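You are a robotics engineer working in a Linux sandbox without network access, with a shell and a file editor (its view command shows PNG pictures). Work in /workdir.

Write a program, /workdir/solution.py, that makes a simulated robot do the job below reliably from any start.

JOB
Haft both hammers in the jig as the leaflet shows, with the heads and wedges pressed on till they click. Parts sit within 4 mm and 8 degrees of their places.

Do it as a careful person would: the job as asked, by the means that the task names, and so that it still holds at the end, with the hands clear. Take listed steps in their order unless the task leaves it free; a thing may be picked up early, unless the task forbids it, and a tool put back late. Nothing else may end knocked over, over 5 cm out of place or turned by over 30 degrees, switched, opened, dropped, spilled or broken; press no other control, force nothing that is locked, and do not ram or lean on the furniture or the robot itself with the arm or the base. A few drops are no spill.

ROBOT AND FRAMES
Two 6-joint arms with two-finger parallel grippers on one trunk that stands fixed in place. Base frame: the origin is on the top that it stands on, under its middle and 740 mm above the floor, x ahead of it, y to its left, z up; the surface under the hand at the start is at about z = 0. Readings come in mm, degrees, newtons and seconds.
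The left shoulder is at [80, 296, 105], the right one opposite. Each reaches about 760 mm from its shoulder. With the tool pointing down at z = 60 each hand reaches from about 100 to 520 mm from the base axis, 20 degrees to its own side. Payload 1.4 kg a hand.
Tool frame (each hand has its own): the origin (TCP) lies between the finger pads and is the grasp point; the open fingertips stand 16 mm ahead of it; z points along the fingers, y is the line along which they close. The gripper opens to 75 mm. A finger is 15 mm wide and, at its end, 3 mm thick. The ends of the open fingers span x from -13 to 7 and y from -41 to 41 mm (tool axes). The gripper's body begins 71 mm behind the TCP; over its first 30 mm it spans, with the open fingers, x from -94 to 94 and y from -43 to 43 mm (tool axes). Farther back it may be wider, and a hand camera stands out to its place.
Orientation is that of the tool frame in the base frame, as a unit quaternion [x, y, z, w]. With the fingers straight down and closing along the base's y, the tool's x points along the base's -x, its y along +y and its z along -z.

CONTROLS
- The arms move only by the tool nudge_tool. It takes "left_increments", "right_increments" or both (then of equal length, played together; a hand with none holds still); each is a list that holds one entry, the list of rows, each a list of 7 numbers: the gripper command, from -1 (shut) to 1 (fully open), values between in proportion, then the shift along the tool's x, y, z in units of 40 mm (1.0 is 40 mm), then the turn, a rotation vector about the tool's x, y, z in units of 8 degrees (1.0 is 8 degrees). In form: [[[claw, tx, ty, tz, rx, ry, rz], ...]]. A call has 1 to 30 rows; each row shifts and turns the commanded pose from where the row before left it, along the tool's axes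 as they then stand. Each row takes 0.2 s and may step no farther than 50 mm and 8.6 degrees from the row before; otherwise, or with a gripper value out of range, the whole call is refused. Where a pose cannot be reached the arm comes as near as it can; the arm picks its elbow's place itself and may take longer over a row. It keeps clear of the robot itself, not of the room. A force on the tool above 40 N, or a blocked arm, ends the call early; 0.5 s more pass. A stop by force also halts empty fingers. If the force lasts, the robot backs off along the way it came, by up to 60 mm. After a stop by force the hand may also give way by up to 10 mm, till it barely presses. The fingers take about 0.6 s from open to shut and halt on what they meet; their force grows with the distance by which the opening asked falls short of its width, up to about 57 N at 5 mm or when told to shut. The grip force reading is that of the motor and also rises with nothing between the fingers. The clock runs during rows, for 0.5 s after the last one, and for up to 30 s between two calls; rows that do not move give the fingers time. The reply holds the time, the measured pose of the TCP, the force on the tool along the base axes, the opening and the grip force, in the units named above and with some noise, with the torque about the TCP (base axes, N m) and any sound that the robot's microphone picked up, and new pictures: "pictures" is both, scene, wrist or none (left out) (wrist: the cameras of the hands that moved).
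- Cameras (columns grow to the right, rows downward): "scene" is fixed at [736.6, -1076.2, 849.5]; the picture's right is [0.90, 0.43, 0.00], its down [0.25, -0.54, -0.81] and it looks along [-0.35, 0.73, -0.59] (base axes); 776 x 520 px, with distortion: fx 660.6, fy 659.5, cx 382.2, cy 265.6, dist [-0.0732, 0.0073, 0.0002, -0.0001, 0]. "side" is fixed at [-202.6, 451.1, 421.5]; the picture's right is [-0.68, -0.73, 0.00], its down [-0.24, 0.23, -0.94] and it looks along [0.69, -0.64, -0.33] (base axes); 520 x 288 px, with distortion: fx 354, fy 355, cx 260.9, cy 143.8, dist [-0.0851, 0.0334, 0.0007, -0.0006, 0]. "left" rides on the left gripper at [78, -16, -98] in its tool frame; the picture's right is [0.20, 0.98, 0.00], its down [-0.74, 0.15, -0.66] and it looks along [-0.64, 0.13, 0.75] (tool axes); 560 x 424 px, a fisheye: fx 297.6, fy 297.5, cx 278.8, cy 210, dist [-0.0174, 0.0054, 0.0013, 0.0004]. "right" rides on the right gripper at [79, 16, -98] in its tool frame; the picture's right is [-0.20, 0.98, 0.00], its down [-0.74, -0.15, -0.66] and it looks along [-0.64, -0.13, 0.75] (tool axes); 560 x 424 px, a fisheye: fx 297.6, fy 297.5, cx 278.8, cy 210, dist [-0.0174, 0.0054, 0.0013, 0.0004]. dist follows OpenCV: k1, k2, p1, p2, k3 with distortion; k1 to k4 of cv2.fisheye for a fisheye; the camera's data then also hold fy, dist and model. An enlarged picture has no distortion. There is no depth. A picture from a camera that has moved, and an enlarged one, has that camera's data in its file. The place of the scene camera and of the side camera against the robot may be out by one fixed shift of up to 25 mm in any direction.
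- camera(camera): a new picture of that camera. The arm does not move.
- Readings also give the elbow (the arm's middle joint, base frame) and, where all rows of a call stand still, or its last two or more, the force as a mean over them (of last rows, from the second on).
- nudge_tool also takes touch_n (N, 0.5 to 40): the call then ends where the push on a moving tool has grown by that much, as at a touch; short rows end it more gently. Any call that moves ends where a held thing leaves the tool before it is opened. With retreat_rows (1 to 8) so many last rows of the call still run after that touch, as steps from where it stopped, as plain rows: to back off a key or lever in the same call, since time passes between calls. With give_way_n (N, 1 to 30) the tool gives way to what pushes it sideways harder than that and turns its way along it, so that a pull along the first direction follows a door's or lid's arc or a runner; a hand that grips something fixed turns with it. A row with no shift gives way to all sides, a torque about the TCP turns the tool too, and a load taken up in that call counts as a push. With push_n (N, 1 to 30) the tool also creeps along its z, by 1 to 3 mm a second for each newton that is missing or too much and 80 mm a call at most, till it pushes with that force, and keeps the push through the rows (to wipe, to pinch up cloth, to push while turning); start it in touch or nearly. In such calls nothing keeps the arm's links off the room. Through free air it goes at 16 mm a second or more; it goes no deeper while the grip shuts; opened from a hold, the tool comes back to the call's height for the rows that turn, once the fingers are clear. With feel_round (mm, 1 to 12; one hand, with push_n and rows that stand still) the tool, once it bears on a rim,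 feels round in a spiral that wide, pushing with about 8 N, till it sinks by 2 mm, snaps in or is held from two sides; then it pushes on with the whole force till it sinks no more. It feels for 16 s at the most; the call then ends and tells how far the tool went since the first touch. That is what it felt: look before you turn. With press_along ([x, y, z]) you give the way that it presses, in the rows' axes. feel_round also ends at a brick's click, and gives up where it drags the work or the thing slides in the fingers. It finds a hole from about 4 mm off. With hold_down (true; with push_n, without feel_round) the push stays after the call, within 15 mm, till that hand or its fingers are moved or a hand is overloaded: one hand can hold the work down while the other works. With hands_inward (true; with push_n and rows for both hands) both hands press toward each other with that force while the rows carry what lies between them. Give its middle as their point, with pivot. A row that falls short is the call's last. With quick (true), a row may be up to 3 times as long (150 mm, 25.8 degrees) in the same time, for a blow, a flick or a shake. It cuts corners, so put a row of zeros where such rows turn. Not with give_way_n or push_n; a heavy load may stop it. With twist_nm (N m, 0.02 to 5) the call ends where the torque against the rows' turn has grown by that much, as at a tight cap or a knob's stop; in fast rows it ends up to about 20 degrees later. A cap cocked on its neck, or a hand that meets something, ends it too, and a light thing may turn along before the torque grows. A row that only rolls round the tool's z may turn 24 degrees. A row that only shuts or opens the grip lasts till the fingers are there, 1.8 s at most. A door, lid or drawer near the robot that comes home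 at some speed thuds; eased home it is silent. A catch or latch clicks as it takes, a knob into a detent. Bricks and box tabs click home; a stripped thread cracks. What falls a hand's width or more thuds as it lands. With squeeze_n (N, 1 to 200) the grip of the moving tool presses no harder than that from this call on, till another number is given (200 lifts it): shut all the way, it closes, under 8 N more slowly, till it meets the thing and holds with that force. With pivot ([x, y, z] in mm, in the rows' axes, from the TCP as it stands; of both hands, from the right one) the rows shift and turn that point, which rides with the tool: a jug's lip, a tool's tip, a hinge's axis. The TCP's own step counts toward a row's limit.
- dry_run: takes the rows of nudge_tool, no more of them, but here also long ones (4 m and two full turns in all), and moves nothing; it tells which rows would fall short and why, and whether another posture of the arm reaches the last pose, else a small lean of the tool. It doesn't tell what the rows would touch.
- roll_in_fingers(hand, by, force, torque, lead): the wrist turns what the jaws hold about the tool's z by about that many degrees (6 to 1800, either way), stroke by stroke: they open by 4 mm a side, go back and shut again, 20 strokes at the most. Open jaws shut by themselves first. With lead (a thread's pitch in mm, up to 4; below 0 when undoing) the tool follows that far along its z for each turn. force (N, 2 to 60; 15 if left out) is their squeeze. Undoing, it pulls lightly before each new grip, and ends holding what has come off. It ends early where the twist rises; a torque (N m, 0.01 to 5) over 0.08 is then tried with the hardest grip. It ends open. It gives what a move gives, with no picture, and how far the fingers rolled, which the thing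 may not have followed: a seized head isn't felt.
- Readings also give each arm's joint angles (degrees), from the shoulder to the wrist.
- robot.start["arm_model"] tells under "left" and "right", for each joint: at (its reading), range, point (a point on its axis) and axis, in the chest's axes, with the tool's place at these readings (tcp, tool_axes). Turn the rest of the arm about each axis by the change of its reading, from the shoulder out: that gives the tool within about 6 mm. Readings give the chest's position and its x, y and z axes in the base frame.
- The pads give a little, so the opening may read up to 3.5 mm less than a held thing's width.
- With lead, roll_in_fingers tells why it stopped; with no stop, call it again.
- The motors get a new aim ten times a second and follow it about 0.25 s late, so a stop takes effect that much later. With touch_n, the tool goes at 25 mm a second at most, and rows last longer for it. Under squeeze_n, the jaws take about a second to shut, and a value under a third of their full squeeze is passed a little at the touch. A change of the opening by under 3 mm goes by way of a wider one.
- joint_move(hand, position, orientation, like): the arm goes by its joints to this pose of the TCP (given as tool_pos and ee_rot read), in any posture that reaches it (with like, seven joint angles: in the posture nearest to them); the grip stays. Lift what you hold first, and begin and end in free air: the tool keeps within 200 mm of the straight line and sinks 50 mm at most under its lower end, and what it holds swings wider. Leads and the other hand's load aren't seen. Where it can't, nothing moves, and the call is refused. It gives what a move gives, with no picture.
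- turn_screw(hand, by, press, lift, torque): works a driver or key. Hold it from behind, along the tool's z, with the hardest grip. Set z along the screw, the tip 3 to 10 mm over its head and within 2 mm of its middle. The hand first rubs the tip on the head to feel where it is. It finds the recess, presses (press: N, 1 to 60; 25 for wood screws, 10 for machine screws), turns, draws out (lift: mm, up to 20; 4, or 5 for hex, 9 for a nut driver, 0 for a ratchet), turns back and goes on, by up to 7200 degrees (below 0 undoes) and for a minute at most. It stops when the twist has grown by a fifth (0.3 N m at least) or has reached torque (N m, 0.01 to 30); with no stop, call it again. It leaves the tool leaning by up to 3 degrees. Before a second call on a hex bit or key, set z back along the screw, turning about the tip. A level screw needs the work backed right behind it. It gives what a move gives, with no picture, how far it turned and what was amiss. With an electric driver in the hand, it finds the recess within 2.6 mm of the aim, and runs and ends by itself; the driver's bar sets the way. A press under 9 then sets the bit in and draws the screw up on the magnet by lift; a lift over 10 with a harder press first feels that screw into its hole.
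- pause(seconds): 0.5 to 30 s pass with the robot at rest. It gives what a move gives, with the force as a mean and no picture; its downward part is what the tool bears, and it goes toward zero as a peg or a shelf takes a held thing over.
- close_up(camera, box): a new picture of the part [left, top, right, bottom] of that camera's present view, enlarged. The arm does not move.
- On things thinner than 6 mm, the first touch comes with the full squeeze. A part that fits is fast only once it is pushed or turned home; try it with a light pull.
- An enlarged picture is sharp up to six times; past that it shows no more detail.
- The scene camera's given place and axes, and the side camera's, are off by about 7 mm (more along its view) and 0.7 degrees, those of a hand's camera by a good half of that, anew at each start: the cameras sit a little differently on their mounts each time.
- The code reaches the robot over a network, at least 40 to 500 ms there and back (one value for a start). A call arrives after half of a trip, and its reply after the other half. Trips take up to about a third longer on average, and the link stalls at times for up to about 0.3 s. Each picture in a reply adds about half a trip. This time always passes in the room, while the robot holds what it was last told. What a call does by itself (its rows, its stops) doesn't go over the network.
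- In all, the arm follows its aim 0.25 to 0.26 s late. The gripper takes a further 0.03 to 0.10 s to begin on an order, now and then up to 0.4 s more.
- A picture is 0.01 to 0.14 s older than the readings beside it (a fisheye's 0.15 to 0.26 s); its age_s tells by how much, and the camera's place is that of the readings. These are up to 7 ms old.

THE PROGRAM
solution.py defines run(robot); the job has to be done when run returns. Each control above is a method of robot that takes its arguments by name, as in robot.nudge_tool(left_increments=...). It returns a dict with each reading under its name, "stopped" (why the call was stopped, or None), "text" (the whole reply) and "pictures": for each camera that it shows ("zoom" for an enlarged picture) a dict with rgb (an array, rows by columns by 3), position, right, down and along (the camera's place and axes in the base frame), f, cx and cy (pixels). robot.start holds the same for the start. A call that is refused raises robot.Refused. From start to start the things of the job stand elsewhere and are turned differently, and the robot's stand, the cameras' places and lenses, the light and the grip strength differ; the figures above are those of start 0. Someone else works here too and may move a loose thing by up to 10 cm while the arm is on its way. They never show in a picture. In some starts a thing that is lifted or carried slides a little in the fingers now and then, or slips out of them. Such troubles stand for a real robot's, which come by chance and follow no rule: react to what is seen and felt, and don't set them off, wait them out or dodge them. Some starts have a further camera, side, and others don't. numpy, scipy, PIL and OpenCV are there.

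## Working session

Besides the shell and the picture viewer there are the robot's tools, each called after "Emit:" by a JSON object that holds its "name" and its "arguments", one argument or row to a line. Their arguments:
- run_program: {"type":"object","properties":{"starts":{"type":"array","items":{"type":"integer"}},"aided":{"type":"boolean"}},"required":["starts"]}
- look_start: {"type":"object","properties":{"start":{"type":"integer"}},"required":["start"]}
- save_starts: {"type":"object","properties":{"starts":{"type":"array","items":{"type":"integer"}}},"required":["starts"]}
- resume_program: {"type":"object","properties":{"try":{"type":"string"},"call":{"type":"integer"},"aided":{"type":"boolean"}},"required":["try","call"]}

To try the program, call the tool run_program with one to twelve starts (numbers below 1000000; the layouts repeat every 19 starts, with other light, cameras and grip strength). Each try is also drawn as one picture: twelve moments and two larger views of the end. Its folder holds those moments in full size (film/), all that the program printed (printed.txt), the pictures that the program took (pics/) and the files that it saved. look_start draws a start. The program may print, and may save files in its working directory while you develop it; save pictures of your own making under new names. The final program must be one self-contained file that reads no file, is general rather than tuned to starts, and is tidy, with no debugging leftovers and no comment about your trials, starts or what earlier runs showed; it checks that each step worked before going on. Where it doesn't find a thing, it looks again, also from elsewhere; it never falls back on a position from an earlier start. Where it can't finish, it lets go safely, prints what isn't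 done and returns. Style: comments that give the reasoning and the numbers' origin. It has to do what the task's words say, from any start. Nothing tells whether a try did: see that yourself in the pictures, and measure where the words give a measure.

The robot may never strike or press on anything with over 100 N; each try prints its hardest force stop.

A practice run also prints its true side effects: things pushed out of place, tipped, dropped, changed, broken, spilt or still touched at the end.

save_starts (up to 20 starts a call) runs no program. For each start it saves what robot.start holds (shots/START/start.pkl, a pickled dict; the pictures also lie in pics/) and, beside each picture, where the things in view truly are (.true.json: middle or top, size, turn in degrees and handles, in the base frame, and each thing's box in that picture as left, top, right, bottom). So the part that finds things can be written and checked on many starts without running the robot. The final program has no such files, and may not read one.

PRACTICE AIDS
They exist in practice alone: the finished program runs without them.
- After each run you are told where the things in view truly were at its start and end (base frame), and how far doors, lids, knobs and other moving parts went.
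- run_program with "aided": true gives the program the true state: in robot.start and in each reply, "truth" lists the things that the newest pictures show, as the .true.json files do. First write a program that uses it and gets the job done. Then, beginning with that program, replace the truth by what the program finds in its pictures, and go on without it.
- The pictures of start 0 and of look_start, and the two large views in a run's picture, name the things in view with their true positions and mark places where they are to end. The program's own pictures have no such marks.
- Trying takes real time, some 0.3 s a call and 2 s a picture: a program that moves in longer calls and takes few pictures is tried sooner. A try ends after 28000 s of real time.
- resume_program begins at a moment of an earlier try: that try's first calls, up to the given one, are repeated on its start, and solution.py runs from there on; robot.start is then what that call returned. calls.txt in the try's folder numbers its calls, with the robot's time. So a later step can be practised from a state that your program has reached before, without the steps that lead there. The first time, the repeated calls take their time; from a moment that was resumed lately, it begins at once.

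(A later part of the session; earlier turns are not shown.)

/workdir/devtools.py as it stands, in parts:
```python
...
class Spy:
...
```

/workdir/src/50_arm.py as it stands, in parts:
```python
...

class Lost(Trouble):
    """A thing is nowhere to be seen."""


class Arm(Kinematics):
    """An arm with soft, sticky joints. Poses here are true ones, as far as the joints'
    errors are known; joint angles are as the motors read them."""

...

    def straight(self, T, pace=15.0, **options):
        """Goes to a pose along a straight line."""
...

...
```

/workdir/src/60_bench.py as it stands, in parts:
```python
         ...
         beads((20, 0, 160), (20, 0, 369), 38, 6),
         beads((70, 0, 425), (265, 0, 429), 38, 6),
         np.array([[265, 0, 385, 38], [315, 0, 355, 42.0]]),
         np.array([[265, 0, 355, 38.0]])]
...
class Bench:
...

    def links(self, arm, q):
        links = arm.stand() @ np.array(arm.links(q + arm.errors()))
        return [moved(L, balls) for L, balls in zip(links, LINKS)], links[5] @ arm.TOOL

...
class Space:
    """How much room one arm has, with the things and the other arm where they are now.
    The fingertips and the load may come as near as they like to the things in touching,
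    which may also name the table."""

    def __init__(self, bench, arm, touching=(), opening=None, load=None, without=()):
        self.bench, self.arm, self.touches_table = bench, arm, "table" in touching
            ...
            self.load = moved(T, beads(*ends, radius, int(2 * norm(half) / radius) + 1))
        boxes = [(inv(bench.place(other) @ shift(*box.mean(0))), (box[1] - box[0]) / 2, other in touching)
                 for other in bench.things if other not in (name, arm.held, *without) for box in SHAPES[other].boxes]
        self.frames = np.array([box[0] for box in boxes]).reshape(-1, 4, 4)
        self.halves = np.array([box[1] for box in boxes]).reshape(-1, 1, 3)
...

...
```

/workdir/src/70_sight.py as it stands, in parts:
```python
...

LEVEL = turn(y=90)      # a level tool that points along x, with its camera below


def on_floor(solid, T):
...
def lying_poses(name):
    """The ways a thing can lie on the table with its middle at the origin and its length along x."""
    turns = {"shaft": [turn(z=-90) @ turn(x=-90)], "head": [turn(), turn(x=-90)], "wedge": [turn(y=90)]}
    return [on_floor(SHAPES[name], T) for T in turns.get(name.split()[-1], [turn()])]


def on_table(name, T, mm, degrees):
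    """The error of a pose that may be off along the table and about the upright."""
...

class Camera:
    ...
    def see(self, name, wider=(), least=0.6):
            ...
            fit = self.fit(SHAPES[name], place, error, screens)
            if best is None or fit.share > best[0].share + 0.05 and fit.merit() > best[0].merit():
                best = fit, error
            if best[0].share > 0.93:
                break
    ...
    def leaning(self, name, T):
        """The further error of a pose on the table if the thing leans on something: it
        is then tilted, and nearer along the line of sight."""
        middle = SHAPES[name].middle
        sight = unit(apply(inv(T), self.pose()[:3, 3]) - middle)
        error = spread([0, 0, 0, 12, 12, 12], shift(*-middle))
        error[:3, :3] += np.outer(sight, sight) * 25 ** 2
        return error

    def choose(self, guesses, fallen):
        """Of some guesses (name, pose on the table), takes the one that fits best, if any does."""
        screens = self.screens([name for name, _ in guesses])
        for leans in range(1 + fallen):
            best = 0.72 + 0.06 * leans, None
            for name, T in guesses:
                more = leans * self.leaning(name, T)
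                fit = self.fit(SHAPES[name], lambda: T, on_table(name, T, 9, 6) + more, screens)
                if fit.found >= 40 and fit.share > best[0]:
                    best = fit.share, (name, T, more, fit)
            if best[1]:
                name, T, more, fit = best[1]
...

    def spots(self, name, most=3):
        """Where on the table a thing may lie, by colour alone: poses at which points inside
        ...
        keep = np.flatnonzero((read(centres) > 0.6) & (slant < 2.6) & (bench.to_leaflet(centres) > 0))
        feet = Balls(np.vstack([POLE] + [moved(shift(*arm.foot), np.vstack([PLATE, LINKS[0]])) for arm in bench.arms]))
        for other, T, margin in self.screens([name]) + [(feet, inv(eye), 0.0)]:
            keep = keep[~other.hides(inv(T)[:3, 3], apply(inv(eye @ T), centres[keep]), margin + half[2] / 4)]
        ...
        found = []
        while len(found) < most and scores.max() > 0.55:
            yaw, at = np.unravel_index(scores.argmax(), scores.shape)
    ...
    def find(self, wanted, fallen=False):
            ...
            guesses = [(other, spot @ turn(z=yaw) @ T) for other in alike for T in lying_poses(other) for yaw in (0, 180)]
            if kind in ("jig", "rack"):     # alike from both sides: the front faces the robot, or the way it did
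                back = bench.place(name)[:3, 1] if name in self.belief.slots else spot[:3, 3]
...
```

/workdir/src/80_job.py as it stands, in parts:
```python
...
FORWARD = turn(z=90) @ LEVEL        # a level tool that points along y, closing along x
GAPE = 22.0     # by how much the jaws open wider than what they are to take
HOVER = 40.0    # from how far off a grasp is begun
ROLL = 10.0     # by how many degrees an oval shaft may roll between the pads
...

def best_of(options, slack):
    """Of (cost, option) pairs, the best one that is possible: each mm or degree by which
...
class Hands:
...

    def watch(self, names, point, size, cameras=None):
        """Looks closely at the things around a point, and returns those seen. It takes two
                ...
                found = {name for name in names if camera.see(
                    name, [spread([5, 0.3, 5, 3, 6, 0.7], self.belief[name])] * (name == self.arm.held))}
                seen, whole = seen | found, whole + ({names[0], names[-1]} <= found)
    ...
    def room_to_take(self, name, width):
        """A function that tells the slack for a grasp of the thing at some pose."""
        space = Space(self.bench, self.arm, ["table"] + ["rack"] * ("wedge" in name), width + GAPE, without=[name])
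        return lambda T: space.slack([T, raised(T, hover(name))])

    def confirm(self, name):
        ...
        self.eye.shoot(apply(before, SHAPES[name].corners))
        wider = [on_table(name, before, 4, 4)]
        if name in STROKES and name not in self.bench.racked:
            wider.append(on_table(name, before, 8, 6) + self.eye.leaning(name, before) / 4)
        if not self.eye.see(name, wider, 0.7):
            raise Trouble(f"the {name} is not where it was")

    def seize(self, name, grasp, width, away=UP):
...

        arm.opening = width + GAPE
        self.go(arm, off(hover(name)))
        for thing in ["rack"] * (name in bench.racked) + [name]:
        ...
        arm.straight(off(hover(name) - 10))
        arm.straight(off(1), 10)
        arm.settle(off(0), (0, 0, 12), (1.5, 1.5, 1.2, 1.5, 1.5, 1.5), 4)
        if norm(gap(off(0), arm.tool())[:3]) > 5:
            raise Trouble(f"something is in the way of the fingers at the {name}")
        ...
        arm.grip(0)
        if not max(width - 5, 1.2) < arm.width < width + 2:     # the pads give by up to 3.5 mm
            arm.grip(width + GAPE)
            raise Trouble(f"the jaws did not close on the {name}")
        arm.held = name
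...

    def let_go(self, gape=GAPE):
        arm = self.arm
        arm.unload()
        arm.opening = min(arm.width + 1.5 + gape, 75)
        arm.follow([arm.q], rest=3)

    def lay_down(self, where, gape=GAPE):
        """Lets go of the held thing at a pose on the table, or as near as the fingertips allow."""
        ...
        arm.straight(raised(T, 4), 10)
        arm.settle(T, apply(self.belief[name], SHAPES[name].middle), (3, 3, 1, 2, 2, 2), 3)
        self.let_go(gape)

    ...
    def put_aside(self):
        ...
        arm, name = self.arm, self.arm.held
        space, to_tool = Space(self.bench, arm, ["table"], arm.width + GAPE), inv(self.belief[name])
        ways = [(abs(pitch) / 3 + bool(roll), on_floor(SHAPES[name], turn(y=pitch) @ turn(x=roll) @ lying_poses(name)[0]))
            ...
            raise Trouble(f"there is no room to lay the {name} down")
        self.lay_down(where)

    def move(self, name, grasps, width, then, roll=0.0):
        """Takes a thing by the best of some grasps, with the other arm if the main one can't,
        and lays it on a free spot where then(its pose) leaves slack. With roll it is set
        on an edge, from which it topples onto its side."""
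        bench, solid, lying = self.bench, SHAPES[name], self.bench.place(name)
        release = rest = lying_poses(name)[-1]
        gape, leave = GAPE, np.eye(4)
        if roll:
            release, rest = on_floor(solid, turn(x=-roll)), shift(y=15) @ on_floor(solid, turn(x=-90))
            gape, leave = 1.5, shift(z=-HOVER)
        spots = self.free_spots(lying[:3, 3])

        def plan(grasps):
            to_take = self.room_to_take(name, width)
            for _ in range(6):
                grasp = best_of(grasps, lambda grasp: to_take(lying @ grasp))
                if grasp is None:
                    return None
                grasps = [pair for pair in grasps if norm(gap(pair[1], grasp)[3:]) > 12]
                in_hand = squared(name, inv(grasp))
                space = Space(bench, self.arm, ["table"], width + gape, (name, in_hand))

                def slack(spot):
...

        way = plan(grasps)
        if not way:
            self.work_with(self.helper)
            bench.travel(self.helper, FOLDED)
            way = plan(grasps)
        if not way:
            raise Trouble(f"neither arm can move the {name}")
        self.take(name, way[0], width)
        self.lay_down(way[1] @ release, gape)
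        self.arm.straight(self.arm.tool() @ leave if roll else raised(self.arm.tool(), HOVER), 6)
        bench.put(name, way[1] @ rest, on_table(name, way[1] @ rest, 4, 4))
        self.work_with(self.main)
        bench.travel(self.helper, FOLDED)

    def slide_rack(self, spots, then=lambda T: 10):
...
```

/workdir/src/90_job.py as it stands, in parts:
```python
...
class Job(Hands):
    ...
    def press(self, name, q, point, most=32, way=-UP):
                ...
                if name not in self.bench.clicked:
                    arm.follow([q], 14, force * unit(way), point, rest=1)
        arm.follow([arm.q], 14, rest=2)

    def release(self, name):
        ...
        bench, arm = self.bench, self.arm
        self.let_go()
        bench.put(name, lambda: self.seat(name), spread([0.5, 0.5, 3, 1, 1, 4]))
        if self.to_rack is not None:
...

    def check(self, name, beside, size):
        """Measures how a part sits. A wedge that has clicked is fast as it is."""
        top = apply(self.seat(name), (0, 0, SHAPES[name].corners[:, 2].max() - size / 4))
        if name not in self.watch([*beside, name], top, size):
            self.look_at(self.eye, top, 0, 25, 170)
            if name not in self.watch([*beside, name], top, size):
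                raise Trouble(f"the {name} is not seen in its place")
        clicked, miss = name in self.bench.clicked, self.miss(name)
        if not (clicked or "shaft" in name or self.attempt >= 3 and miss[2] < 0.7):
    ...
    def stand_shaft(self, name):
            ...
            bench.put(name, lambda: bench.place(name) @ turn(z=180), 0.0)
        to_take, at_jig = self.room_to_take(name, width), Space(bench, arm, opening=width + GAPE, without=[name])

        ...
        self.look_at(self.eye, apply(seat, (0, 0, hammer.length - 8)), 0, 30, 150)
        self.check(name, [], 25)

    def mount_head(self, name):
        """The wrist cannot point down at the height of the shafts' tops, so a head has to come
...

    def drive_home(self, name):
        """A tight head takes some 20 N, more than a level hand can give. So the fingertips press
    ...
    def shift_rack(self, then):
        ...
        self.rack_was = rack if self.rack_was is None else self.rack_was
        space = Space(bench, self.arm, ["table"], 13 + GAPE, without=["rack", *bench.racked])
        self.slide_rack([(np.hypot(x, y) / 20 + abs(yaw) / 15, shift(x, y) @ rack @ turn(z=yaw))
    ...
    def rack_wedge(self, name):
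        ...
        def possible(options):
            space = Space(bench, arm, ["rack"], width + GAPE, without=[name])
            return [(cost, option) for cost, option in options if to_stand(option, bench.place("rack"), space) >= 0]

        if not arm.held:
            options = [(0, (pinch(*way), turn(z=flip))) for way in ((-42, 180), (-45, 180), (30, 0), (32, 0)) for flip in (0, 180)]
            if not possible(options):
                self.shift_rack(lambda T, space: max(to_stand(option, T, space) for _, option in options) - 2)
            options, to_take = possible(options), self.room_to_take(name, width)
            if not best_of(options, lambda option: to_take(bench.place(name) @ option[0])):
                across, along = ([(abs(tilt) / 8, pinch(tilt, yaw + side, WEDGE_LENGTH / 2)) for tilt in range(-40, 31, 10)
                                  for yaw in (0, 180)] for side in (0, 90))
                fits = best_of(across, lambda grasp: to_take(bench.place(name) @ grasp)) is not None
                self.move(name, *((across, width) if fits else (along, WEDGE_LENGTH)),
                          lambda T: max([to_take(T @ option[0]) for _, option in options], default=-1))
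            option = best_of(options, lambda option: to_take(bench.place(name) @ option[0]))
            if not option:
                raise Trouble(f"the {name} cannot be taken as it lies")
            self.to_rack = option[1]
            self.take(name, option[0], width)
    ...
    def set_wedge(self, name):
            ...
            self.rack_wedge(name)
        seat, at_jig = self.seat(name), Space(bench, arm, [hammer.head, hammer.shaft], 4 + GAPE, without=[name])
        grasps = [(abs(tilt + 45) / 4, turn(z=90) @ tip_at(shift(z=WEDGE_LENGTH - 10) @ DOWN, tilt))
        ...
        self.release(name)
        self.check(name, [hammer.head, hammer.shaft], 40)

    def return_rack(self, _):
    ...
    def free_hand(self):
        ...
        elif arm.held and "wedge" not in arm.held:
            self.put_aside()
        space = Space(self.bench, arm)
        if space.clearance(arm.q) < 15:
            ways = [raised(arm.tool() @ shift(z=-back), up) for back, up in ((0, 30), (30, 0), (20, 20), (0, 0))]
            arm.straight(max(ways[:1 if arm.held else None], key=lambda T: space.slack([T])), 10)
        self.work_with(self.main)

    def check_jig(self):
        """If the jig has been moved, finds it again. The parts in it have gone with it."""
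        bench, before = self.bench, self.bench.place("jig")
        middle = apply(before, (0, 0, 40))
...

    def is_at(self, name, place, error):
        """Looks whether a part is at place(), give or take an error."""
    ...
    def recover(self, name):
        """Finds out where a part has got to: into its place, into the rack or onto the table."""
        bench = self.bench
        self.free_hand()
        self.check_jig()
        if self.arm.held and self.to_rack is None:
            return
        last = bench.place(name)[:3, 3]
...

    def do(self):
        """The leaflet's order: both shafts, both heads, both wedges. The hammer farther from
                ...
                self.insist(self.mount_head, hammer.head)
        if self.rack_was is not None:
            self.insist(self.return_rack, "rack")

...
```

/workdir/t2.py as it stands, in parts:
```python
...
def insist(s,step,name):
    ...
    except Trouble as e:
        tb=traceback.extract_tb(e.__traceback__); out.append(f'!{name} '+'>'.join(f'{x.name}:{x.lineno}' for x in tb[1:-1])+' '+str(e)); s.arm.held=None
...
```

```bash
cd /workdir; cat > /tmp/ed1.py <<'EOF'
import re
def sub(path, old, new, count=1):
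    s=open(path).read()
    assert s.count(old)>=1, (path, old[:60])
    assert count!=1 or s.count(old)==1, ('many', path, old[:60])
    open(path,'w').write(s.replace(old,new))

# ---- arm
sub('src/50_arm.py','''class Lost(Trouble):
    """A thing is nowhere to be seen."""
''','''class Lost(Trouble):
    """A thing is nowhere to be seen."""


class Awkward(Trouble):
    """A thing lies so that the fingers cannot get round it."""
''')

# ---- bench
p='src/60_bench.py'
sub(p,'''         beads((70, 0, 425), (265, 0, 429), 38, 6),
''','''         np.vstack([beads((70, 0, 425), (265, 0, 429), 38, 6), beads((60, 0, 379), (200, 0, 413), 38, 4)]),
''')
sub(p,'''    def links(self, arm, q):
        links = arm.stand()''','''    def feet(self):
        return np.vstack([POLE] + [moved(shift(*arm.foot), np.vstack([PLATE, LINKS[0]])) for arm in self.arms])

    def room_at(self, point, but):
        """How far a point is from the robot's feet, the leaflet and all things but one."""
        gaps = [norm(np.maximum(np.abs(apply(inv(self.place(name)), point) - box.mean(0)) - (box[1] - box[0]) / 2, 0))
                for name in self.things if name != but for box in SHAPES[name].boxes]
        return min(*gaps, self.to_leaflet([point])[0], apart(np.r_[point, 0][None], self.feet()))

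    def links(self, arm, q):
        links = arm.stand()''')
sub(p,'''    The fingertips and the load may come as near as they like to the things in touching,
    which may also name the table."""

    def __init__(self, bench, arm, touching=(), opening=None, load=None, without=()):''','''    The fingertips and the load may come as near as they like to the things in touching,
    which may also name the table, and to whatever is no higher than floor."""

    def __init__(self, bench, arm, touching=(), opening=None, load=None, without=(), floor=0.0):''')
sub(p,'''        boxes = [(inv(bench.place(other) @ shift(*box.mean(0))), (box[1] - box[0]) / 2, other in touching)
                 for other''','''        boxes = [(inv(bench.place(other) @ shift(*box.mean(0))), (box[1] - box[0]) / 2,
                  other in touching or other not in STROKES and box[1, 2] <= floor)
                 for other''')

# ---- sight
p='src/70_sight.py'
sub(p,'''def on_table(name, T, mm, degrees):''','''def lowest(name, T):
    return apply(T, SHAPES[name].corners)[:, 2].min()


def on_table(name, T, mm, degrees):''')
sub(p,'''    turns = {"shaft": [turn(z=-90) @ turn(x=-90)], "head": [turn(), turn(x=-90)], "wedge": [turn(y=90)]}
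''','''    turns = {"shaft": [turn(z=-90) @ turn(x=-90)], "head": [turn(), turn(x=-90)],
             "wedge": [turn(y=90), turn(x=90) @ turn(y=90)]}
''')
sub(p,'''            if best is None or fit.share > best[0].share + 0.05 and fit.merit() > best[0].merit():
                best = fit, error
''','''            if best is None or (fit.share > best[0].share + 0.05 and fit.merit() > best[0].merit()
                                and lowest(name, place() @ step(fit.x)) > -SUNK):
                best = fit, error
''')
sub(p,'''LEVEL = turn(y=90)      # a level tool that points along x, with its camera below
''','''LEVEL = turn(y=90)      # a level tool that points along x, with its camera below
SUNK = 5.0              # a fit that puts a thing deeper into the table than the camera can err is wrong
''')
sub(p,'''        is then tilted, and nearer along the line of sight."""
        middle = SHAPES[name].middle
        sight = unit(apply(inv(T), self.pose()[:3, 3]) - middle)
        error = spread([0, 0, 0, 12, 12, 12], shift(*-middle))
        error[:3, :3] += np.outer(sight, sight) * 25 ** 2
        return error

    def choose(self, guesses, fallen):
        """Of some guesses (name, pose on the table), takes the one that fits best, if any does."""
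        screens = self.screens([name for name, _ in guesses])
        for leans in range(1 + fallen):
            best = 0.72 + 0.06 * leans, None
            for name, T in guesses:
                more = leans * self.leaning(name, T)
                fit = self.fit(SHAPES[name], lambda: T, on_table(name, T, 9, 6) + more, screens)
                if fit.found >= 40 and fit.share > best[0]:
                    best = fit.share, (name, T, more, fit)
''','''        is then tilted, and nearer along the line of sight. None if there is nothing to lean on."""
        middle = SHAPES[name].middle
        if self.bench.room_at(apply(T, middle), name) > SHAPES[name].radius + 10:
            return None
        sight = unit(apply(inv(T), self.pose()[:3, 3]) - middle)
        error = spread([0, 0, 0, 12, 12, 12], shift(*-middle))
        error[:3, :3] += np.outer(sight, sight) * 25 ** 2
        return error

    def choose(self, guesses, fallen):
        """Of some guesses (name, pose on the table), takes the one that fits best, if any does.
        Many a corner looks rather like a wedge, so that has to fit all round."""
        screens = self.screens([name for name, _ in guesses])
        for leans in range(1 + fallen):
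            best = 0, None
            for name, T in guesses:
                more = self.leaning(name, T) if leans else 0.0
                if more is None:
                    continue
                fit = self.fit(SHAPES[name], lambda: T, on_table(name, T, 9, 6) + more, screens)
                found, least = (60, 0.89) if "wedge" in name else (40, 0.72)
                if (fit.found >= found and fit.share > max(least + 0.04 * leans, best[0])
                        and not (leans and lowest(name, T @ step(fit.x)) < -2 * SUNK)):
                    best = fit.share, (name, T, more, fit)
''')
sub(p,'''    def spots(self, name, most=3):''','''    def spots(self, name):''')
sub(p,'''        feet = Balls(np.vstack([POLE] + [moved(shift(*arm.foot), np.vstack([PLATE, LINKS[0]])) for arm in bench.arms]))
        for other, T, margin in self.screens([name]) + [(feet, inv(eye), 0.0)]:''','''        for other, T, margin in self.screens([name]) + [(Balls(bench.feet()), inv(eye), 0.0)]:''')
sub(p,'''        while len(found) < most and scores.max() > 0.55:''','''        while len(found) < (5 if "wedge" in name else 3) and scores.max() > 0.55:''')
sub(p,'''            if kind in ("jig", "rack"):     # alike''','''            if kind == "wedge":     # it may also stand on its thick end
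                guesses += [(name, spot @ turn(z=yaw) @ on_floor(SHAPES[name], turn(x=180))) for yaw in range(0, 180, 30)]
            if kind in ("jig", "rack"):     # alike''')

# ---- hands
p='src/80_job.py'
sub(p,'''GAPE = 22.0     # by how much the jaws open wider than what they are to take
''','')
sub(p,'''def best_of(options, slack):''','''def gape(name):
    """By how much the jaws open wider than what they are to take."""
    return 15.0 if "wedge" in name else 22.0


def best_of(options, slack):''')
sub(p,'''    def watch(self, names, point, size, cameras=None):''','''    def watch(self, names, point, size, cameras=None, least=0.6):''')
sub(p,'''self.belief[name])] * (name == self.arm.held))}''','''self.belief[name])] * (name == self.arm.held), least)}''')
sub(p,'''        space = Space(self.bench, self.arm, ["table"] + ["rack"] * ("wedge" in name), width + GAPE, without=[name])
        return lambda T: space.slack([T, raised(T, hover(name))])
''','''        bench = self.bench
        floor = RACK_TOP if name in bench.racked else lowest(name, bench.place(name)) + SUNK
        space = Space(bench, self.arm, ["table"], width + gape(name), without=[name], floor=floor)
        return lambda T: space.slack([T, raised(T, hover(name))], 3 if "wedge" in name else 5)
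''')
sub(p,'''        wider = [on_table(name, before, 4, 4)]
        if name in STROKES and name not in self.bench.racked:
            wider.append(on_table(name, before, 8, 6) + self.eye.leaning(name, before) / 4)
        if not self.eye.see(name, wider, 0.7):
            raise Trouble(f"the {name} is not where it was")
''','''        wider, leaning = [on_table(name, before, 4, 4)], self.eye.leaning(name, before)
        if name in STROKES and name not in self.bench.racked:
            wider.append(on_table(name, before, 8, 6) + (0 if leaning is None else leaning / 4))
        if not self.eye.see(name, wider, 0.75 if "wedge" in name else 0.7):
            raise Trouble(f"the {name} is not where it was")

    def touch_down(self, T):
        """Sets the fingertips on whatever they meet within 5 mm of the pose T, without pressing."""
        arm, tips = self.arm, (0, 0, 16)
        q = arm.solve(T)[0]
        down = arm.plumb(q, tips)
        arm.straight(arm.tool(q - 7 * down), 10)
        arm.settle(arm.tool(q - 6 * down), tips, (1.2, 1.2, 1.5, 1.5, 1.5, 1.5), 4)
        arm.follow([arm.goal + down * depth for depth in (3, 6, 8, 10)], 10, rest=1)
        arm.relax()
''')
sub(p,'''        arm.opening = width + GAPE
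        self.go(arm, off(hover(name)))''','''        arm.opening = width + gape(name)
        self.go(arm, off(hover(name)))''')
sub(p,'''        arm.straight(off(1), 10)
        arm.settle(off(0), (0, 0, 12), (1.5, 1.5, 1.2, 1.5, 1.5, 1.5), 4)
        if norm(gap(off(0), arm.tool())[:3]) > 5:''','''        if "wedge" in name and bench.place(name)[2, 2] < 0.5:       # lying, it is only 4 mm high
            self.touch_down(off(0))
        else:
            arm.straight(off(1), 10)
            arm.settle(off(0), (0, 0, 12), (1.5, 1.5, 1.2, 1.5, 1.5, 1.5), 4)
        if norm(gap(off(0), arm.tool())[:3]) > 6:''')
sub(p,'''        if not max(width - 5, 1.2) < arm.width < width + 2:     # the pads give by up to 3.5 mm
            arm.grip(width + GAPE)
            raise Trouble''','''        if not width / 3 < arm.width < width + 2:       # the pads give, and a shaft tapers
            raise Trouble''')
sub(p,'''    def let_go(self, gape=GAPE):
        arm = self.arm
        arm.unload()
        arm.opening = min(arm.width + 1.5 + gape, 75)
        arm.follow([arm.q], rest=3)

    def lay_down(self, where, gape=GAPE):''','''    def let_go(self, wider):
        arm = self.arm
        arm.unload()
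        arm.opening = min(arm.width + 1.5 + wider, 75)
        arm.follow([arm.q], rest=3)

    def lay_down(self, where, wider):''')
sub(p,'''(3, 3, 1, 2, 2, 2), 3)
        self.let_go(gape)''','''(3, 3, 1, 2, 2, 2), 3)
        self.let_go(wider)''')
sub(p,'''["table"], arm.width + GAPE), inv''','''["table"], arm.width + gape(name)), inv''')
sub(p,'''        self.lay_down(where)

    def move(self, name, grasps, width, then, roll=0.0):
        """Takes a thing by the best of some grasps, with the other arm if the main one can't,
        and lays it on a free spot where then(its pose) leaves slack. With roll it is set
        on an edge, from which it topples onto its side."""
        bench, solid, lying = self.bench, SHAPES[name], self.bench.place(name)
        release = rest = lying_poses(name)[-1]
        gape, leave = GAPE, np.eye(4)
        if roll:
            release, rest = on_floor(solid, turn(x=-roll)), shift(y=15) @ on_floor(solid, turn(x=-90))
            gape, leave = 1.5, shift(z=-HOVER)
        spots = self.free_spots(lying[:3, 3])

        def plan(grasps):
            to_take = self.room_to_take(name, width)
            for _ in range(6):
                grasp = best_of(grasps, lambda grasp: to_take(lying @ grasp))
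                if grasp is None:
                    return None
                grasps = [pair for pair in grasps if norm(gap(pair[1], grasp)[3:]) > 12]
                in_hand = squared(name, inv(grasp))
                space = Space(bench, self.arm, ["table"], width + gape, (name, in_hand))
''','''        self.lay_down(where, gape(name))

    def with_either_arm(self, plan):
        """What plan() comes to for the main arm or, failing that, for the other one."""
        way = plan()
        if way is None:
            self.work_with(self.helper)
            self.bench.travel(self.helper, FOLDED)
            way = plan()
        return way

    def move(self, name, grasps, width, then, side=0, topple=0):
        """Takes a thing by the best of some grasps and lays it, rolled by side degrees from how
        it lies as a rule, on a free spot where then(its pose) leaves slack. With topple (1 or
        -1) it gets there by a quarter roll that way: it is set on an edge at 57 degrees, well
        past the 45 at which a square block tips over."""
        bench, lying = self.bench, self.bench.place(name)
        release, rest = [on_floor(SHAPES[name], turn(x=roll) @ lying_poses(name)[0]) for roll in (side - 33 * topple, side)]
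        rest = shift(y=-15 * topple) @ rest
        wider, leave = (1.5, shift(z=-HOVER)) if topple else (gape(name), np.eye(4))
        spots = self.free_spots(lying[:3, 3])

        def plan():
            to_take, left = self.room_to_take(name, width), grasps
            for _ in range(6):
                grasp = best_of(left, lambda grasp: to_take(lying @ grasp))
                if grasp is None:
                    return None
                left = [pair for pair in left if norm(gap(pair[1], grasp)[3:]) > 12]
                in_hand = squared(name, inv(grasp))
                space = Space(bench, self.arm, ["table"], width + wider, (name, in_hand))
''')
sub(p,'''        way = plan(grasps)
        if not way:
            self.work_with(self.helper)
            bench.travel(self.helper, FOLDED)
            way = plan(grasps)
        if not way:
            raise Trouble(f"neither arm can move the {name}")
        self.take(name, way[0], width)
        self.lay_down(way[1] @ release, gape)
        self.arm.straight(self.arm.tool() @ leave if roll else raised(self.arm.tool(), HOVER), 6)
        bench.put(name, way[1] @ rest, on_table(name, way[1] @ rest, 4, 4))
        self.work_with(self.main)
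        bench.travel(self.helper, FOLDED)
''','''        way = self.with_either_arm(plan)
        if way is None:
            raise Awkward(f"neither arm can take the {name} as it lies")
        self.take(name, way[0], width)
        self.lay_down(way[1] @ release, wider)
        self.arm.straight(self.arm.tool() @ leave if topple else raised(self.arm.tool(), HOVER), 6)
        bench.put(name, way[1] @ rest, on_table(name, way[1] @ rest, 4, 4))
        self.work_with(self.main)
        bench.travel(self.helper, FOLDED)

    def sweep(self, name):
        """Pushes a thing along with the shut fingertips, toward where there is most room. That
        gets it out of a corner or off a ledge, and knocks a standing wedge flat."""
        bench, solid, T = self.bench, SHAPES[name], self.bench.place(name)
        middle = apply(T, solid.middle)
        floor = bench.ground(middle[None])[0]
        strokes = []
        for yaw, aside in itertools.product(range(0, 360, 15), (0, -0.35, 0.35)):
            frame = shift(*middle[:2], floor) @ turn(z=yaw) @ shift(aside * solid.radius)
            behind = apply(inv(frame) @ T, solid.corners)[:, 1].min()
            ends = frame @ shift(y=behind - 11), frame @ shift(y=behind + 45)
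            reached = apply(frame, (0, 50, 10))
            cost = (8 * abs(aside) + 10 * norm(T[:2, 0]) * ("wedge" in name) * (1 - abs(frame[:3, 1] @ T[:3, 0]))
                    - min(bench.room_at(reached, name), 50) / 2 + abs(norm(reached - self.main.foot) - 310) / 10)
            strokes += [(cost + abs(tilt) / 4, [tip_at(end @ turn(z=flip) @ DOWN, tilt) for end in ends])
                        for flip in (0, 180) for tilt in (0, -20, 20, -40, 40)]

        def plan():
            space = Space(bench, self.arm, ["table"], 4, without=[name], floor=floor)
            return best_of(strokes, lambda ends: space.slack(
                [raised(between(*ends, share), height) for share in (0, 0.5, 1) for height in (0, HOVER)], 2))

        way = self.with_either_arm(plan)
        if way is None:
            raise Lost(f"the {name} is out of reach")
        arm = self.arm
        arm.opening = 4
        self.go(arm, raised(way[0], HOVER))
        self.touch_down(way[0])
        arm.straight(raised(way[1], arm.tool()[2, 3] - way[0][2, 3] - 1), 6)
        arm.straight(raised(way[1], HOVER))
        bench.put(name, shift(*0.8 * (way[1] - way[0])[:3, 3]) @ T, on_table(name, T, 20, 20))
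        self.work_with(self.main)
''')
sub(p,'''            self.let_go()
            arm.straight(raised(arm.tool(), HOVER))''','''            self.let_go(gape("rack"))
            arm.straight(raised(arm.tool(), HOVER))''')

sub('src/50_arm.py','''    def straight(self, T, pace=15.0, **options):''','''    def relax(self):
        """Ends all pushing, without moving: each command goes to where its joint is."""
        self.goal, self.lead = self.q, np.zeros(6)
        self.follow([self.q], 14, rest=1)

    def straight(self, T, pace=15.0, **options):''')

# ---- job
p='src/90_job.py'
sub(p,'''        self.let_go()
        bench.put(name, lambda''','''        self.let_go(gape(name))
        bench.put(name, lambda''')
sub(p,'''    def check(self, name, beside, size):
        """Measures how a part sits. A wedge that has clicked is fast as it is."""
        top = apply(self.seat(name), (0, 0, SHAPES[name].corners[:, 2].max() - size / 4))
        if name not in self.watch([*beside, name], top, size):
            self.look_at(self.eye, top, 0, 25, 170)
            if name not in self.watch([*beside, name], top, size):
                raise Trouble(f"the {name} is not seen in its place")
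        clicked''','''    def measure(self, name, beside, size):
        """Looks how a part sits in its place."""
        top = apply(self.seat(name), (0, 0, SHAPES[name].corners[:, 2].max() - size / 4))
        if name not in self.watch([*beside, name], top, size):
            self.look_at(self.eye, top, 0, 25, 170)
            if name not in self.watch([*beside, name], top, size):
                raise Trouble(f"the {name} is not seen in its place")

    def check(self, name):
        """Judges a part as it has been measured. A wedge that has clicked is fast as it is."""
        clicked''')
sub(p,'''Space(bench, arm, opening=width + GAPE, without=[name])''','''Space(bench, arm, opening=width + gape(name), without=[name])''')
sub(p,'''        self.check(name, [], 25)
''','''        self.measure(name, [], 25)
        self.check(name)
''')
s=open(p).read()
a=s.index('    def mount_head(self, name):'); b=s.index('    def drive_home(self, name):')
s=s[:a]+'''    def lay_ready(self, name, grasp):
        """Gets a head to lie on its side, the one that is to face the leaflet, where the hand
        can take it by a grasp. From any other side it is toppled there."""
        bench, hammer = self.bench, HAMMER_OF[name]
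        to_take = self.room_to_take(name, hammer.head_height)
        while True:
            side = 90 * round(heading(bench.place(name)[2, [2, 1]]) / 90)
            if side == -90 and to_take(bench.place(name) @ grasp) >= 0:
                return
            topple = {-90: 0, 0: -1, 90: -1}.get(side, 1)
            after = wrap(side + 90 * topple)
            grasps = [(abs(pitch) / 6 + abs(roll) / 2, turn(x=-side) @ turn(z=yaw) @ tip_at(
                shift(-4 + pitch / 6, 0, 9.5 - hammer.head_height / 2 + abs(roll) / 6) @ DOWN @ turn(x=roll), pitch))
                      for yaw in (0, 180) for pitch in range(-45, 36, 5) for roll in (0, -8, 8, -16, 16, -24, 24)]
            self.move(name, grasps, hammer.head_height if side % 180 else hammer.head_width,
                      lambda T: to_take(T @ grasp) if after == -90 else 10, after, topple)
            if after == -90:
                return

    def mount_head(self, name):
        """The wrist cannot point down at the height of the shafts' tops, so a head has to come
        in a level hand, held by its eye faces. For that it is taken as it lies on its side."""
        bench, hammer = self.bench, HAMMER_OF[name]
        grasp = tip_at(shift(-27, hammer.head_width / 2 - 3.5) @ turn(x=-90))
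        if self.is_in(name):
            self.seize(name, grasp, hammer.head_height, -self.seat(name)[:3, 1])
        else:
            self.lay_ready(name, grasp)
            self.take(name, grasp, hammer.head_height)
            self.enter(name, [hammer.shaft], 55, 0.4, -6)
        self.lower(name, 8)
        self.press(name, self.arm.q, self.belief[name][:3, 3], 8)
        self.release(name)
        self.belief.loosen(hammer.shaft, spread([0.3, 0.3, 0.3, 0.5, 0.5, 3]))
        if name not in bench.clicked:
            self.drive_home(name)
        self.measure(name, [hammer.shaft], 70)
        if name not in bench.clicked and self.miss(name)[2] < 2:
            self.seize(name, grasp, hammer.head_height, -self.seat(name)[:3, 1])
            self.pull(name)
        self.check(name)

    def pull(self, name):
        """Lifts a head that has gone all the way down without a click. If the shaft comes with
        it, it is fast after all. If not, it has turned over in a fall, which does not show."""
        bench, arm, shaft = self.bench, self.arm, HAMMER_OF[name].shaft
        home, neck = arm.tool(), apply(self.seat(name), (0, 0, 10))
        arm.straight(self.over(name, 10), 6, rest=2)
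        self.belief.loosen(shaft, spread([1, 1, 25, 1, 1, 3]))
        if shaft not in self.watch([shaft], neck, 70) or self.miss(shaft)[2] > 15:
            bench.clicked |= {name} if self.miss(shaft)[2] > 15 else set()
            arm.straight(home, 6)
            bench.put(shaft, lambda: self.seat(shaft), spread([0.5, 0.5, 0.3, 0.5, 0.5, 4]))
            self.release(name)
        else:
            bench.put(name, lambda: self.belief[name] @ turn(x=180), 0.0)
        raise Trouble(f"the {name} had not clicked")

'''+s[b:]
a=s.index('        if not arm.held:\n            options = [(0, (pinch'); b=s.index('            self.to_rack = option[1]')
s=s[:a]+'''        if not arm.held:
            if abs(bench.place(name)[2, 0]) < 0.95:
                raise Awkward(f"the {name} does not lie flat")
            options = [(0, (pinch(*way), turn(z=flip))) for way in ((-42, 180), (-45, 180), (30, 0), (32, 0)) for flip in (0, 180)]
            if not possible(options):
                self.shift_rack(lambda T, space: max(to_stand(option, T, space) for _, option in options) - 2)
            options = possible(options)
            if not best_option():
                to_take = self.room_to_take(name, width)
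                self.move(name, [(abs(tilt) / 8, pinch(tilt, yaw, WEDGE_LENGTH / 2)) for tilt in range(-40, 31, 10) for yaw in (0, 180)],
                          width, lambda T: max([to_take(T @ option[0]) for _, option in options], default=-1))
            option = best_option()
            if not option:
                raise Trouble(f"the {name} cannot be taken as it lies")
'''+s[b:]
open(p,'w').write(s)
sub(p,'''            space = Space(bench, arm, ["rack"], width + GAPE, without=[name])
            return [(cost, option) for cost, option in options if to_stand(option, bench.place("rack"), space) >= 0]
''','''            space = Space(bench, arm, ["rack"], width + gape(name), without=[name])
            return [(cost, option) for cost, option in options if to_stand(option, bench.place("rack"), space) >= 0]

        def best_option():
            to_take = self.room_to_take(name, width)
            return best_of(options, lambda option: to_take(bench.place(name) @ option[0]))
''')
sub(p,'''["table"], 13 + GAPE, without''','''["table"], 13 + gape("wedge"), without''')
sub(p,'''[hammer.head, hammer.shaft], 4 + GAPE, without''','''[hammer.head, hammer.shaft], 4 + gape(name), without''')
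sub(p,'''        self.check(name, [hammer.head, hammer.shaft], 40)
''','''        self.measure(name, [hammer.head, hammer.shaft], 40)
        self.check(name)
''')
sub(p,'''            self.put_aside()
        space = Space(self.bench, arm)
        if space.clearance(arm.q) < 15:
            ways = [raised(arm.tool() @ shift(z=-back), up) for back, up in ((0, 30), (30, 0), (20, 20), (0, 0))]
            arm.straight(max(ways[:1 if arm.held else None], key=lambda T: space.slack([T])), 10)
        self.work_with(self.main)
''','''            self.put_aside()
        elif not arm.held and arm.opening == 0:     # the jaws may have caught something all the same
            self.let_go(10)
        space = Space(self.bench, arm)
        if space.clearance(arm.q) < 15:
            ways = [raised(arm.tool() @ shift(z=-back), up) for back, up in ((0, 30), (30, 0), (20, 20), (0, 0))]
            with contextlib.suppress(Trouble):
                arm.straight(max(ways[:1 if arm.held else None], key=lambda T: space.slack([T])), 10)
        self.work_with(self.main)
''')
s=open(p).read()
a=s.index('    def is_at(self, name, place, error):'); b=s.index('    def do(self):')
s=s[:a]+'''    def is_at(self, name, place):
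        """Looks whether a part is at place(), or a little higher. The rim of an empty slot looks
        like the top of a wedge that is sunk into it."""
        top = apply(place(), (0, 0, SHAPES[name].corners[:, 2].max()))
        self.bench.put(name, lambda: raised(place(), 3), spread([0.7, 0.7, 4, 3, 3, 4]))
        self.look_at(self.eye, top, 0, 25, 200)
        seen = self.watch([name], top, min(1.5 * SHAPES[name].radius, 60), least=0.75 if "wedge" in name else 0.6)
        return name in seen and gap(place(), self.bench.place(name))[2] > -3

    def recover(self, name, trouble):
        """Finds out where a part has got to: into its place, into the rack or onto the table."""
        bench = self.bench
        self.free_hand()
        if isinstance(trouble, Awkward):
            self.sweep(name)
        self.check_jig()
        if self.arm.held and self.to_rack is None:
            return
        last = bench.place(name)

        def is_near(place):
            off = (last - place())[:3, 3]
            return norm(off[:2]) < 30 and off[2] > -15 and last[2, 2] > 0.7

        if not self.arm.held and name in STROKES:
            self.to_rack = None
            if is_near(lambda: self.seat(name)) and self.is_at(name, lambda: self.seat(name)):
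                return
        if name == "rack" or "wedge" in name:
            at_rack = name != "rack" and is_near(lambda: bench.pocket(name))
            bench.forget({*bench.racked, name} - {self.arm.held})
            self.find(["rack"], bench.place("rack")[:3, 3])
            if name == "rack" or self.arm.held:
                return
            if at_rack and self.is_at(name, lambda: bench.pocket(name)):
                return bench.racked.add(name)
            bench.racked.discard(name)
        self.find([name], last[:3, 3])
        if "head" in name and bench.place(name)[2, 1:3] @ last[2, 1:3] < -0.5:     # likely, the same side is still up
            bench.put(name, lambda: bench.place(name) @ turn(x=180), 0.0)

    def insist(self, step, name):
        troubles = []
        for self.attempt in range(14):
            try:
                if troubles:
                    self.recover(name, troubles[-1])
                self.bench.travel(self.helper, FOLDED)
                self.bench.listen_for = name
                return step(name)
            except Trouble as trouble:
                print(f"Trouble with the {name}: {trouble}.")
                troubles.append(trouble)
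                if sum(isinstance(trouble, Lost) for trouble in troubles) == 2:
                    break
        raise Trouble(f"the {name} could not be put in its place")

'''+s[b:]
a=s.index('        if self.rack_was is not None:\n            self.insist(self.return_rack')
s=s[:a]+'''
    def clear_up(self):
        self.free_hand()
        if self.arm.held:
            self.put_aside()
            self.free_hand()
        if self.rack_was is not None:
            self.insist(self.return_rack, "rack")

    def withdraw(self):
        for _ in range(3):
            with contextlib.suppress(Trouble):
                self.free_hand()
                for arm in (self.helper, self.arm):
                    self.bench.travel(arm, FOLDED)
                return
        raise Trouble("the hands could not be drawn back")


def run(robot):
    job = Job(robot)
    for part in (job.do, job.clear_up, job.withdraw):
        try:
            part()
        except Trouble as trouble:
            print(f"Stopped: {trouble}.")
    left = [name for name in STROKES if name not in job.done]
    print(f"Not done: {', '.join(left)}." if left else "Both hammers are hafted.")
'''
open(p,'w').write(s)
EOF
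python3 /tmp/ed1.py && grep -n "GAPE" src/*; cat lib.py
```

```text
import glob
for _f in sorted(glob.glob('/workdir/src/*.py')):
    exec(compile(open(_f).read(),_f,'exec'))
np.set_printoptions(precision=2,suppress=True,linewidth=200)
```

```bash
cd /workdir; cat > /tmp/ed2.py <<'EOF'
exec(open('/tmp/ed1.py').read().split('# ---- arm')[0])
p='src/90_job.py'
s=open(p).read()
a=s.index('        self.belief.loosen(shaft, spread([1, 1, 25'); b=s.index('    def drive_home')
s=s[:a]+'''        self.belief.loosen(shaft, spread([1, 1, 25, 1, 1, 3]))
        seen = self.watch([shaft], neck, 70)
        fast = self.miss(shaft)[2] > 15
        bench.put(shaft, lambda: self.seat(shaft), spread([0.5, 0.5, 0.3, 0.5, 0.5, 4]))
        if seen and not fast:
            bench.put(name, lambda: self.belief[name] @ turn(x=180), 0.0)
            raise Trouble(f"the {name} is upside down")
        if fast:
            bench.clicked.add(name)
        arm.straight(home, 6)
        self.release(name)

'''+s[b:]
open(p,'w').write(s)
sub(p,'''            self.pull(name)
''','''            self.pull(name)
            self.measure(name, [hammer.shaft], 70)
''')
sub(p,'and last[2, 2] > 0.7','and abs(last[2, 2]) > 0.7')
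sub(p,'''                return bench.racked.add(name)
''','''                bench.racked.add(name)
                return
''')
sub(p,'''                    arm.follow([q], 14, force * unit(way), point, rest=1)
        arm.follow([arm.q], 14, rest=2)''','''                    arm.follow([q], 14, force * unit(way), point, rest=1)
        arm.follow([arm.q], 14, rest=2)''')
p='src/80_job.py'
sub(p,'if not width / 3 < arm.width','if not 0.6 * width - 1 < arm.width')
sub(p,'''            reached = apply(frame, (0, 50, 10))
''','''            if bench.ground(ends[0][None, :3, 3])[0] != floor:
                continue
            reached = apply(frame, (0, 50, 10))
''')
EOF
python3 /tmp/ed2.py
cat > t3.py <<'EOF'
"""mock: dropped wedge planning"""
import sys; sys.path.insert(0,'/workdir')
from mock import *
import traceback
for i in map(int,sys.argv[1:]):
  rng=np.random.default_rng(i)
  for k in range(4):
    job=make(i%19); b=job.bench; job.grasps=[]; t=time.time()
    for h in HAMMERS:
        for n in h[:2]: b.put(n,job.seat(n),spread([1]*6)); job.done.append(n)
    name=HAMMERS[k%2].wedge; b.racked.discard(name); b.listen_for=name
    while True:
        c=b.place('rack' if k<3 else 'jig')[:3,3]*[1,1,0]+np.r_[rng.normal(0,35 if k<3 else 70,2),0]
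        T=shift(*c)@turn(z=rng.uniform(0,360))@lying_poses(name)[0]
        P=apply(T,SHAPES[name].corners); g=b.ground(P)
        if g.max()==g.min() and b.to_leaflet(P).min()>0 and apart(np.c_[P,np.zeros(len(P))],b.feet())>0 and min([norm((b.place(n)[:3,3]-c)[:2]) for n in b.things if n in STROKES and n!=name])>25: break
    T=raised(T,g[0])
    b.put(name,T,spread([1]*6)); loc=apply(inv(b.place('rack') if k<3 else b.site),c)[:2].round(); r=''
    for _ in range(5):
        try:
            try: job.set_wedge(name); r+='ok'; break
            except Awkward:
                job.free_hand(); job.sweep(name); r+='sweep '; T=b.place(name); c=apply(T,SHAPES[name].middle)
                b.put(name,raised(T,b.ground(c[None])[0]-lowest(name,T)),spread([1]*6)); b.travel(job.helper,FOLDED)
        except Trouble as e: tb=traceback.extract_tb(e.__traceback__); r+='! '+'>'.join(f'{x.name}:{x.lineno}' for x in tb[1:-1])+' '+str(e); break
    print(i,name,'rack' if k<3 else 'jig',loc,g[0],r,[(g[0][:4],g[2]) for g in job.grasps],f'{time.time()-t:.0f}s',flush=True)
EOF
(OMP_NUM_THREADS=1 timeout 550 python3 t2.py 0 1 2 4 11 13 > /tmp/t2.txt 2>&1 &) ; OMP_NUM_THREADS=1 timeout 550 python3 t3.py 0 1 2 4 11 13; cat /tmp/t2.txt
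```

```text
0 narrow wedge rack [-27. -41.] 0.0 sweep ok [('narr', True), ('narr', True), ('narr', True)] 19s
0 wide wedge rack [-67. -47.] 0.0 ok [('wide', True), ('wide', True)] 10s
0 narrow wedge rack [-6. 39.] 0.0 sweep ok [('narr', True), ('narr', True), ('narr', True)] 25s
0 wide wedge jig [-23. -68.] 0.0 !  the wide wedge is out of reach [] 11s
1 narrow wedge rack [ -4. -55.] 0.0 ok [('rack', True), ('narr', True), ('narr', True)] 82s
1 wide wedge rack [106. -47.] 0.0 ok [('rack', True), ('wide', True), ('wide', True)] 88s
1 narrow wedge rack [-61. -42.] 0.0 ok [('rack', True), ('narr', True), ('narr', True)] 80s
1 wide wedge jig [-14.   3.] 74.0 !  the wide wedge is out of reach [('rack', True)] 90s
2 narrow wedge rack [-105.  -16.] 0.0 ok [('narr', True), ('narr', True), ('rack', True), ('narr', True)] 25s
2 wide wedge rack [  2. -83.] 0.0 sweep sweep ok [('wide', True), ('wide', True), ('wide', True)] 28s
2 narrow wedge rack [-16.  -4.] 21.0 ok [('narr', True), ('narr', True), ('rack', True), ('narr', True)] 31s
2 wide wedge jig [ 16. -91.] 0.0 sweep ok [('wide', True), ('wide', True)] 19s
4 narrow wedge rack [18. 59.] 0.0 ok [('narr', True), ('narr', True)] 8s
4 wide wedge rack [  7. -41.] 0.0 ok [('wide', True), ('wide', True), ('wide', True)] 11s
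4 narrow wedge rack [-5. 48.] 0.0 ok [('narr', True), ('narr', True), ('narr', True)] 13s
0 [10, 10, 25, 29, 29, 22, 21] 57s rows 1029
1 [20, 22, 25, 25, 13, 22, 21] 56s rows 1069
2 narrow wedge: [('rack', True), ('narr', True)] [10, 14, 26, 30, 30, 20, 21] 72s rows 1140
4 hickory shaft: [('hick', True), ('hick', True)] [30, 26, 29, 29, 19, 26, 22] 52s rows 1131
11 wide wedge: [('rack', True), ('wide', True)] [17, 32, 27, 31, 31, 19, 25] 109s rows 1229
13 [23, 23, 25, 25, 15, 23, 21] 56s rows 1081
```

```bash
cd /workdir; cat > /tmp/dbg1.py <<'EOF'
import sys; sys.path.insert(0,'/workdir')
from mock import *
for i in (0,1,2,4,11,13):
    job=make(i); b=job.bench
    for h in HAMMERS:
        for n in h[:2]: b.put(n,job.seat(n),spread([1]*6)); job.done.append(n)
    print(i,'foot in jig frame',apply(inv(b.site),job.arm.foot)[:2].round(),'rack',apply(inv(b.site),b.place('rack')[:3,3])[:2].round(), 'helper',apply(inv(b.site),job.helper.foot)[:2].round())
    spaces=[Space(b,a,["table"],4,without=list(b.racked)+['rack']) for a in (job.arm,job.helper)]
    for y in (130,100,70,0,-70,-100,-130,-160,-190,-220,-250):
        row=''
        for x in range(-300,301,30):
            p=apply(b.site,(x,y,0))*[1,1,0]
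            if b.ground(p[None])[0]>0: row+=' #'; continue
            c='.'
            for k,sp in enumerate(spaces):
                if any(sp.slack([T,raised(T,40)],2)>=0 for tilt in (0,-20,20,-40,40) for yaw in range(0,360,30) for T in [tip_at(shift(*p)@turn(z=yaw)@DOWN,tilt)]): c='mh'[k]; break
            row+=' '+c
        print(f'{y:5d}',row)
EOF
OMP_NUM_THREADS=1 timeout 550 python3 /tmp/dbg1.py
```

```text
0 foot in jig frame [-125. -359.] rack [ -72. -113.] helper [-549.   66.]
  130  m m m m m m m m h h h h h . . . . . . . .
  100  m m m m m m m m m h h h h . . . . m m m m
   70  m m m m m m m m h h h h h . m m m m m m m
    0  m m m m m m . # # # # # # # . m m m m m m
  -70  m m m m m m m m m m m m m m m m m m m m m
 -100  m m m m m m m # # m m m m m m m m m m m m
 -130  h m m m m m m # # m m m m m m m m m m m m
 -160  h m m m m m m m m m m m m m m m m m m m m
 -190  . m m m m m m m m m m m m m m m m m m m m
 -220  h m m m m m m m m m m m m m m m m m m m m
 -250  m m m . . m m m m m m m m m m m m m m m m
1 foot in jig frame [  66. -359.] rack [ -85. -115.] helper [490.  66.]
  130  m m m m m m h h h h h h h h m m m m m m m
  100  m m m m m m m h h h h h h h m m m m m m h
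   70  m m m m m m m h h h h h h m m m m m m m m
    0  m m m m m m . # # # # # # # . m m m m m m
  -70  m m m m m m m m m m m m m m m m m m m m m
 -100  m m m m m m m # # m m m m m m m m m m m m
 -130  m m m m m m # # m m m m m m m m m m h . .
 -160  m m m m m m m m m m m m m m m m m m h . .
 -190  m m m m m m m m m m m m m m m m m m . . .
 -220  m m m m m m m m m m m m m m m m m m h . .
 -250  m m m m m m m m m m m m m m . . m m m m .
2 foot in jig frame [ -76. -309.] rack [-43. -94.] helper [-500.  115.]
  130  m m m m m m m m h h h h h h h . m m m m m
  100  m m m m m m m m h h h h h h h m m m m m m
   70  m m m m m m m m h h h h h h m m m m m m m
    0  m m m m m m . # # # # # # # . m m m m m m
  -70  . . m m m m m m m m m m m m m m m m m m m
 -100  . . m m m m m m # # m m m m m m m m m m m
 -130  . . h m m m m m m m m m m m m m m m m m m
 -160  . . h m m m m m m m m m m m m m m m m m m
 -190  . m m m m m m m m m m m m m m m m m m m m
 -220  m m m m . . . m m m m m m m m m m m m m m
 -250  m m m m . . . . . . m m m m m m m m m m m
4 foot in jig frame [ 115. -309.] rack [ -25. -142.] helper [540. 115.]
  130  m m m m . . . . h h h h h m m m m m m m m
  100  m m m m m m . . h h h h h m m m m m m m m
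   70  m m m m m m m . h h h h h m m m m m m m m
    0  m m m m m m . # # # # # # # . m m m m m m
  -70  m m m m m m m m m m m m m m m m m m m m .
 -100  m m m m m m m m m m m m m m m m m m m m .
 -130  m m m m m m m m # # # m m m m m m m m m .
 -160  m m m m m m m m m # # m m m m m m m m m .
 -190  m m m m m m m m m m m m m m m m m m m m m
 -220  m m m m m m m m m m m m m m m . . . m m m
 -250  m m m m m m m m m m m m . . . . . . m m m
11 foot in jig frame [  70. -279.] rack [  77. -138.] helper [-530. -279.]
  130  m m m m m h h h h . . . . . m m m m m m m
  100  m m m m m m h h h . . . . . m m m m m m m
   70  m m m m m m m h h . . . . . m m m m m m m
    0  m m m m m m . # # # # # # # . m m m m m m
  -70  m m m m m m m m m m m m m m m m m m m m m
 -100  m m m m m m m m m m m m m m m m m m m m m
 -130  m m m m m m m m m m m m # # # m m m m m m
 -160  m m m m m m m m m m m m m m m m m m m m m
 -190  m m m m m m m m m m m m m m m m m m m m m
 -220  m m m m m m m m m m m . . . . . m m m m m
 -250  m m . h m m m m . . . . . . . . . m m m m
13 foot in jig frame [ 115. -359.] rack [ -49. -110.] helper [540.  66.]
  130  . . m . . . . . h h h h h m m m m m m m m
  100  m m m m m . . . h h h h h m m m m m m m m
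   70  m m m m m m m . h h h h h m m m m m m m m
    0  m m m m m m . # # # # # # # . m m m m m m
  -70  m m m m m m m m m m m m m m m m m m m m m
 -100  m m m m m m m # # # m m m m m m m m m m m
 -130  m m m m m m m m m # m m m m m m m m m m .
 -160  m m m m m m m m m m m m m m m m m m m m .
 -190  m m m m m m m m m m m m m m m m m m m h .
 -220  m m m m m m m m m m m m m m m m m m m m .
 -250  m m m m m m m m m m m m m m m m . m m m m
```

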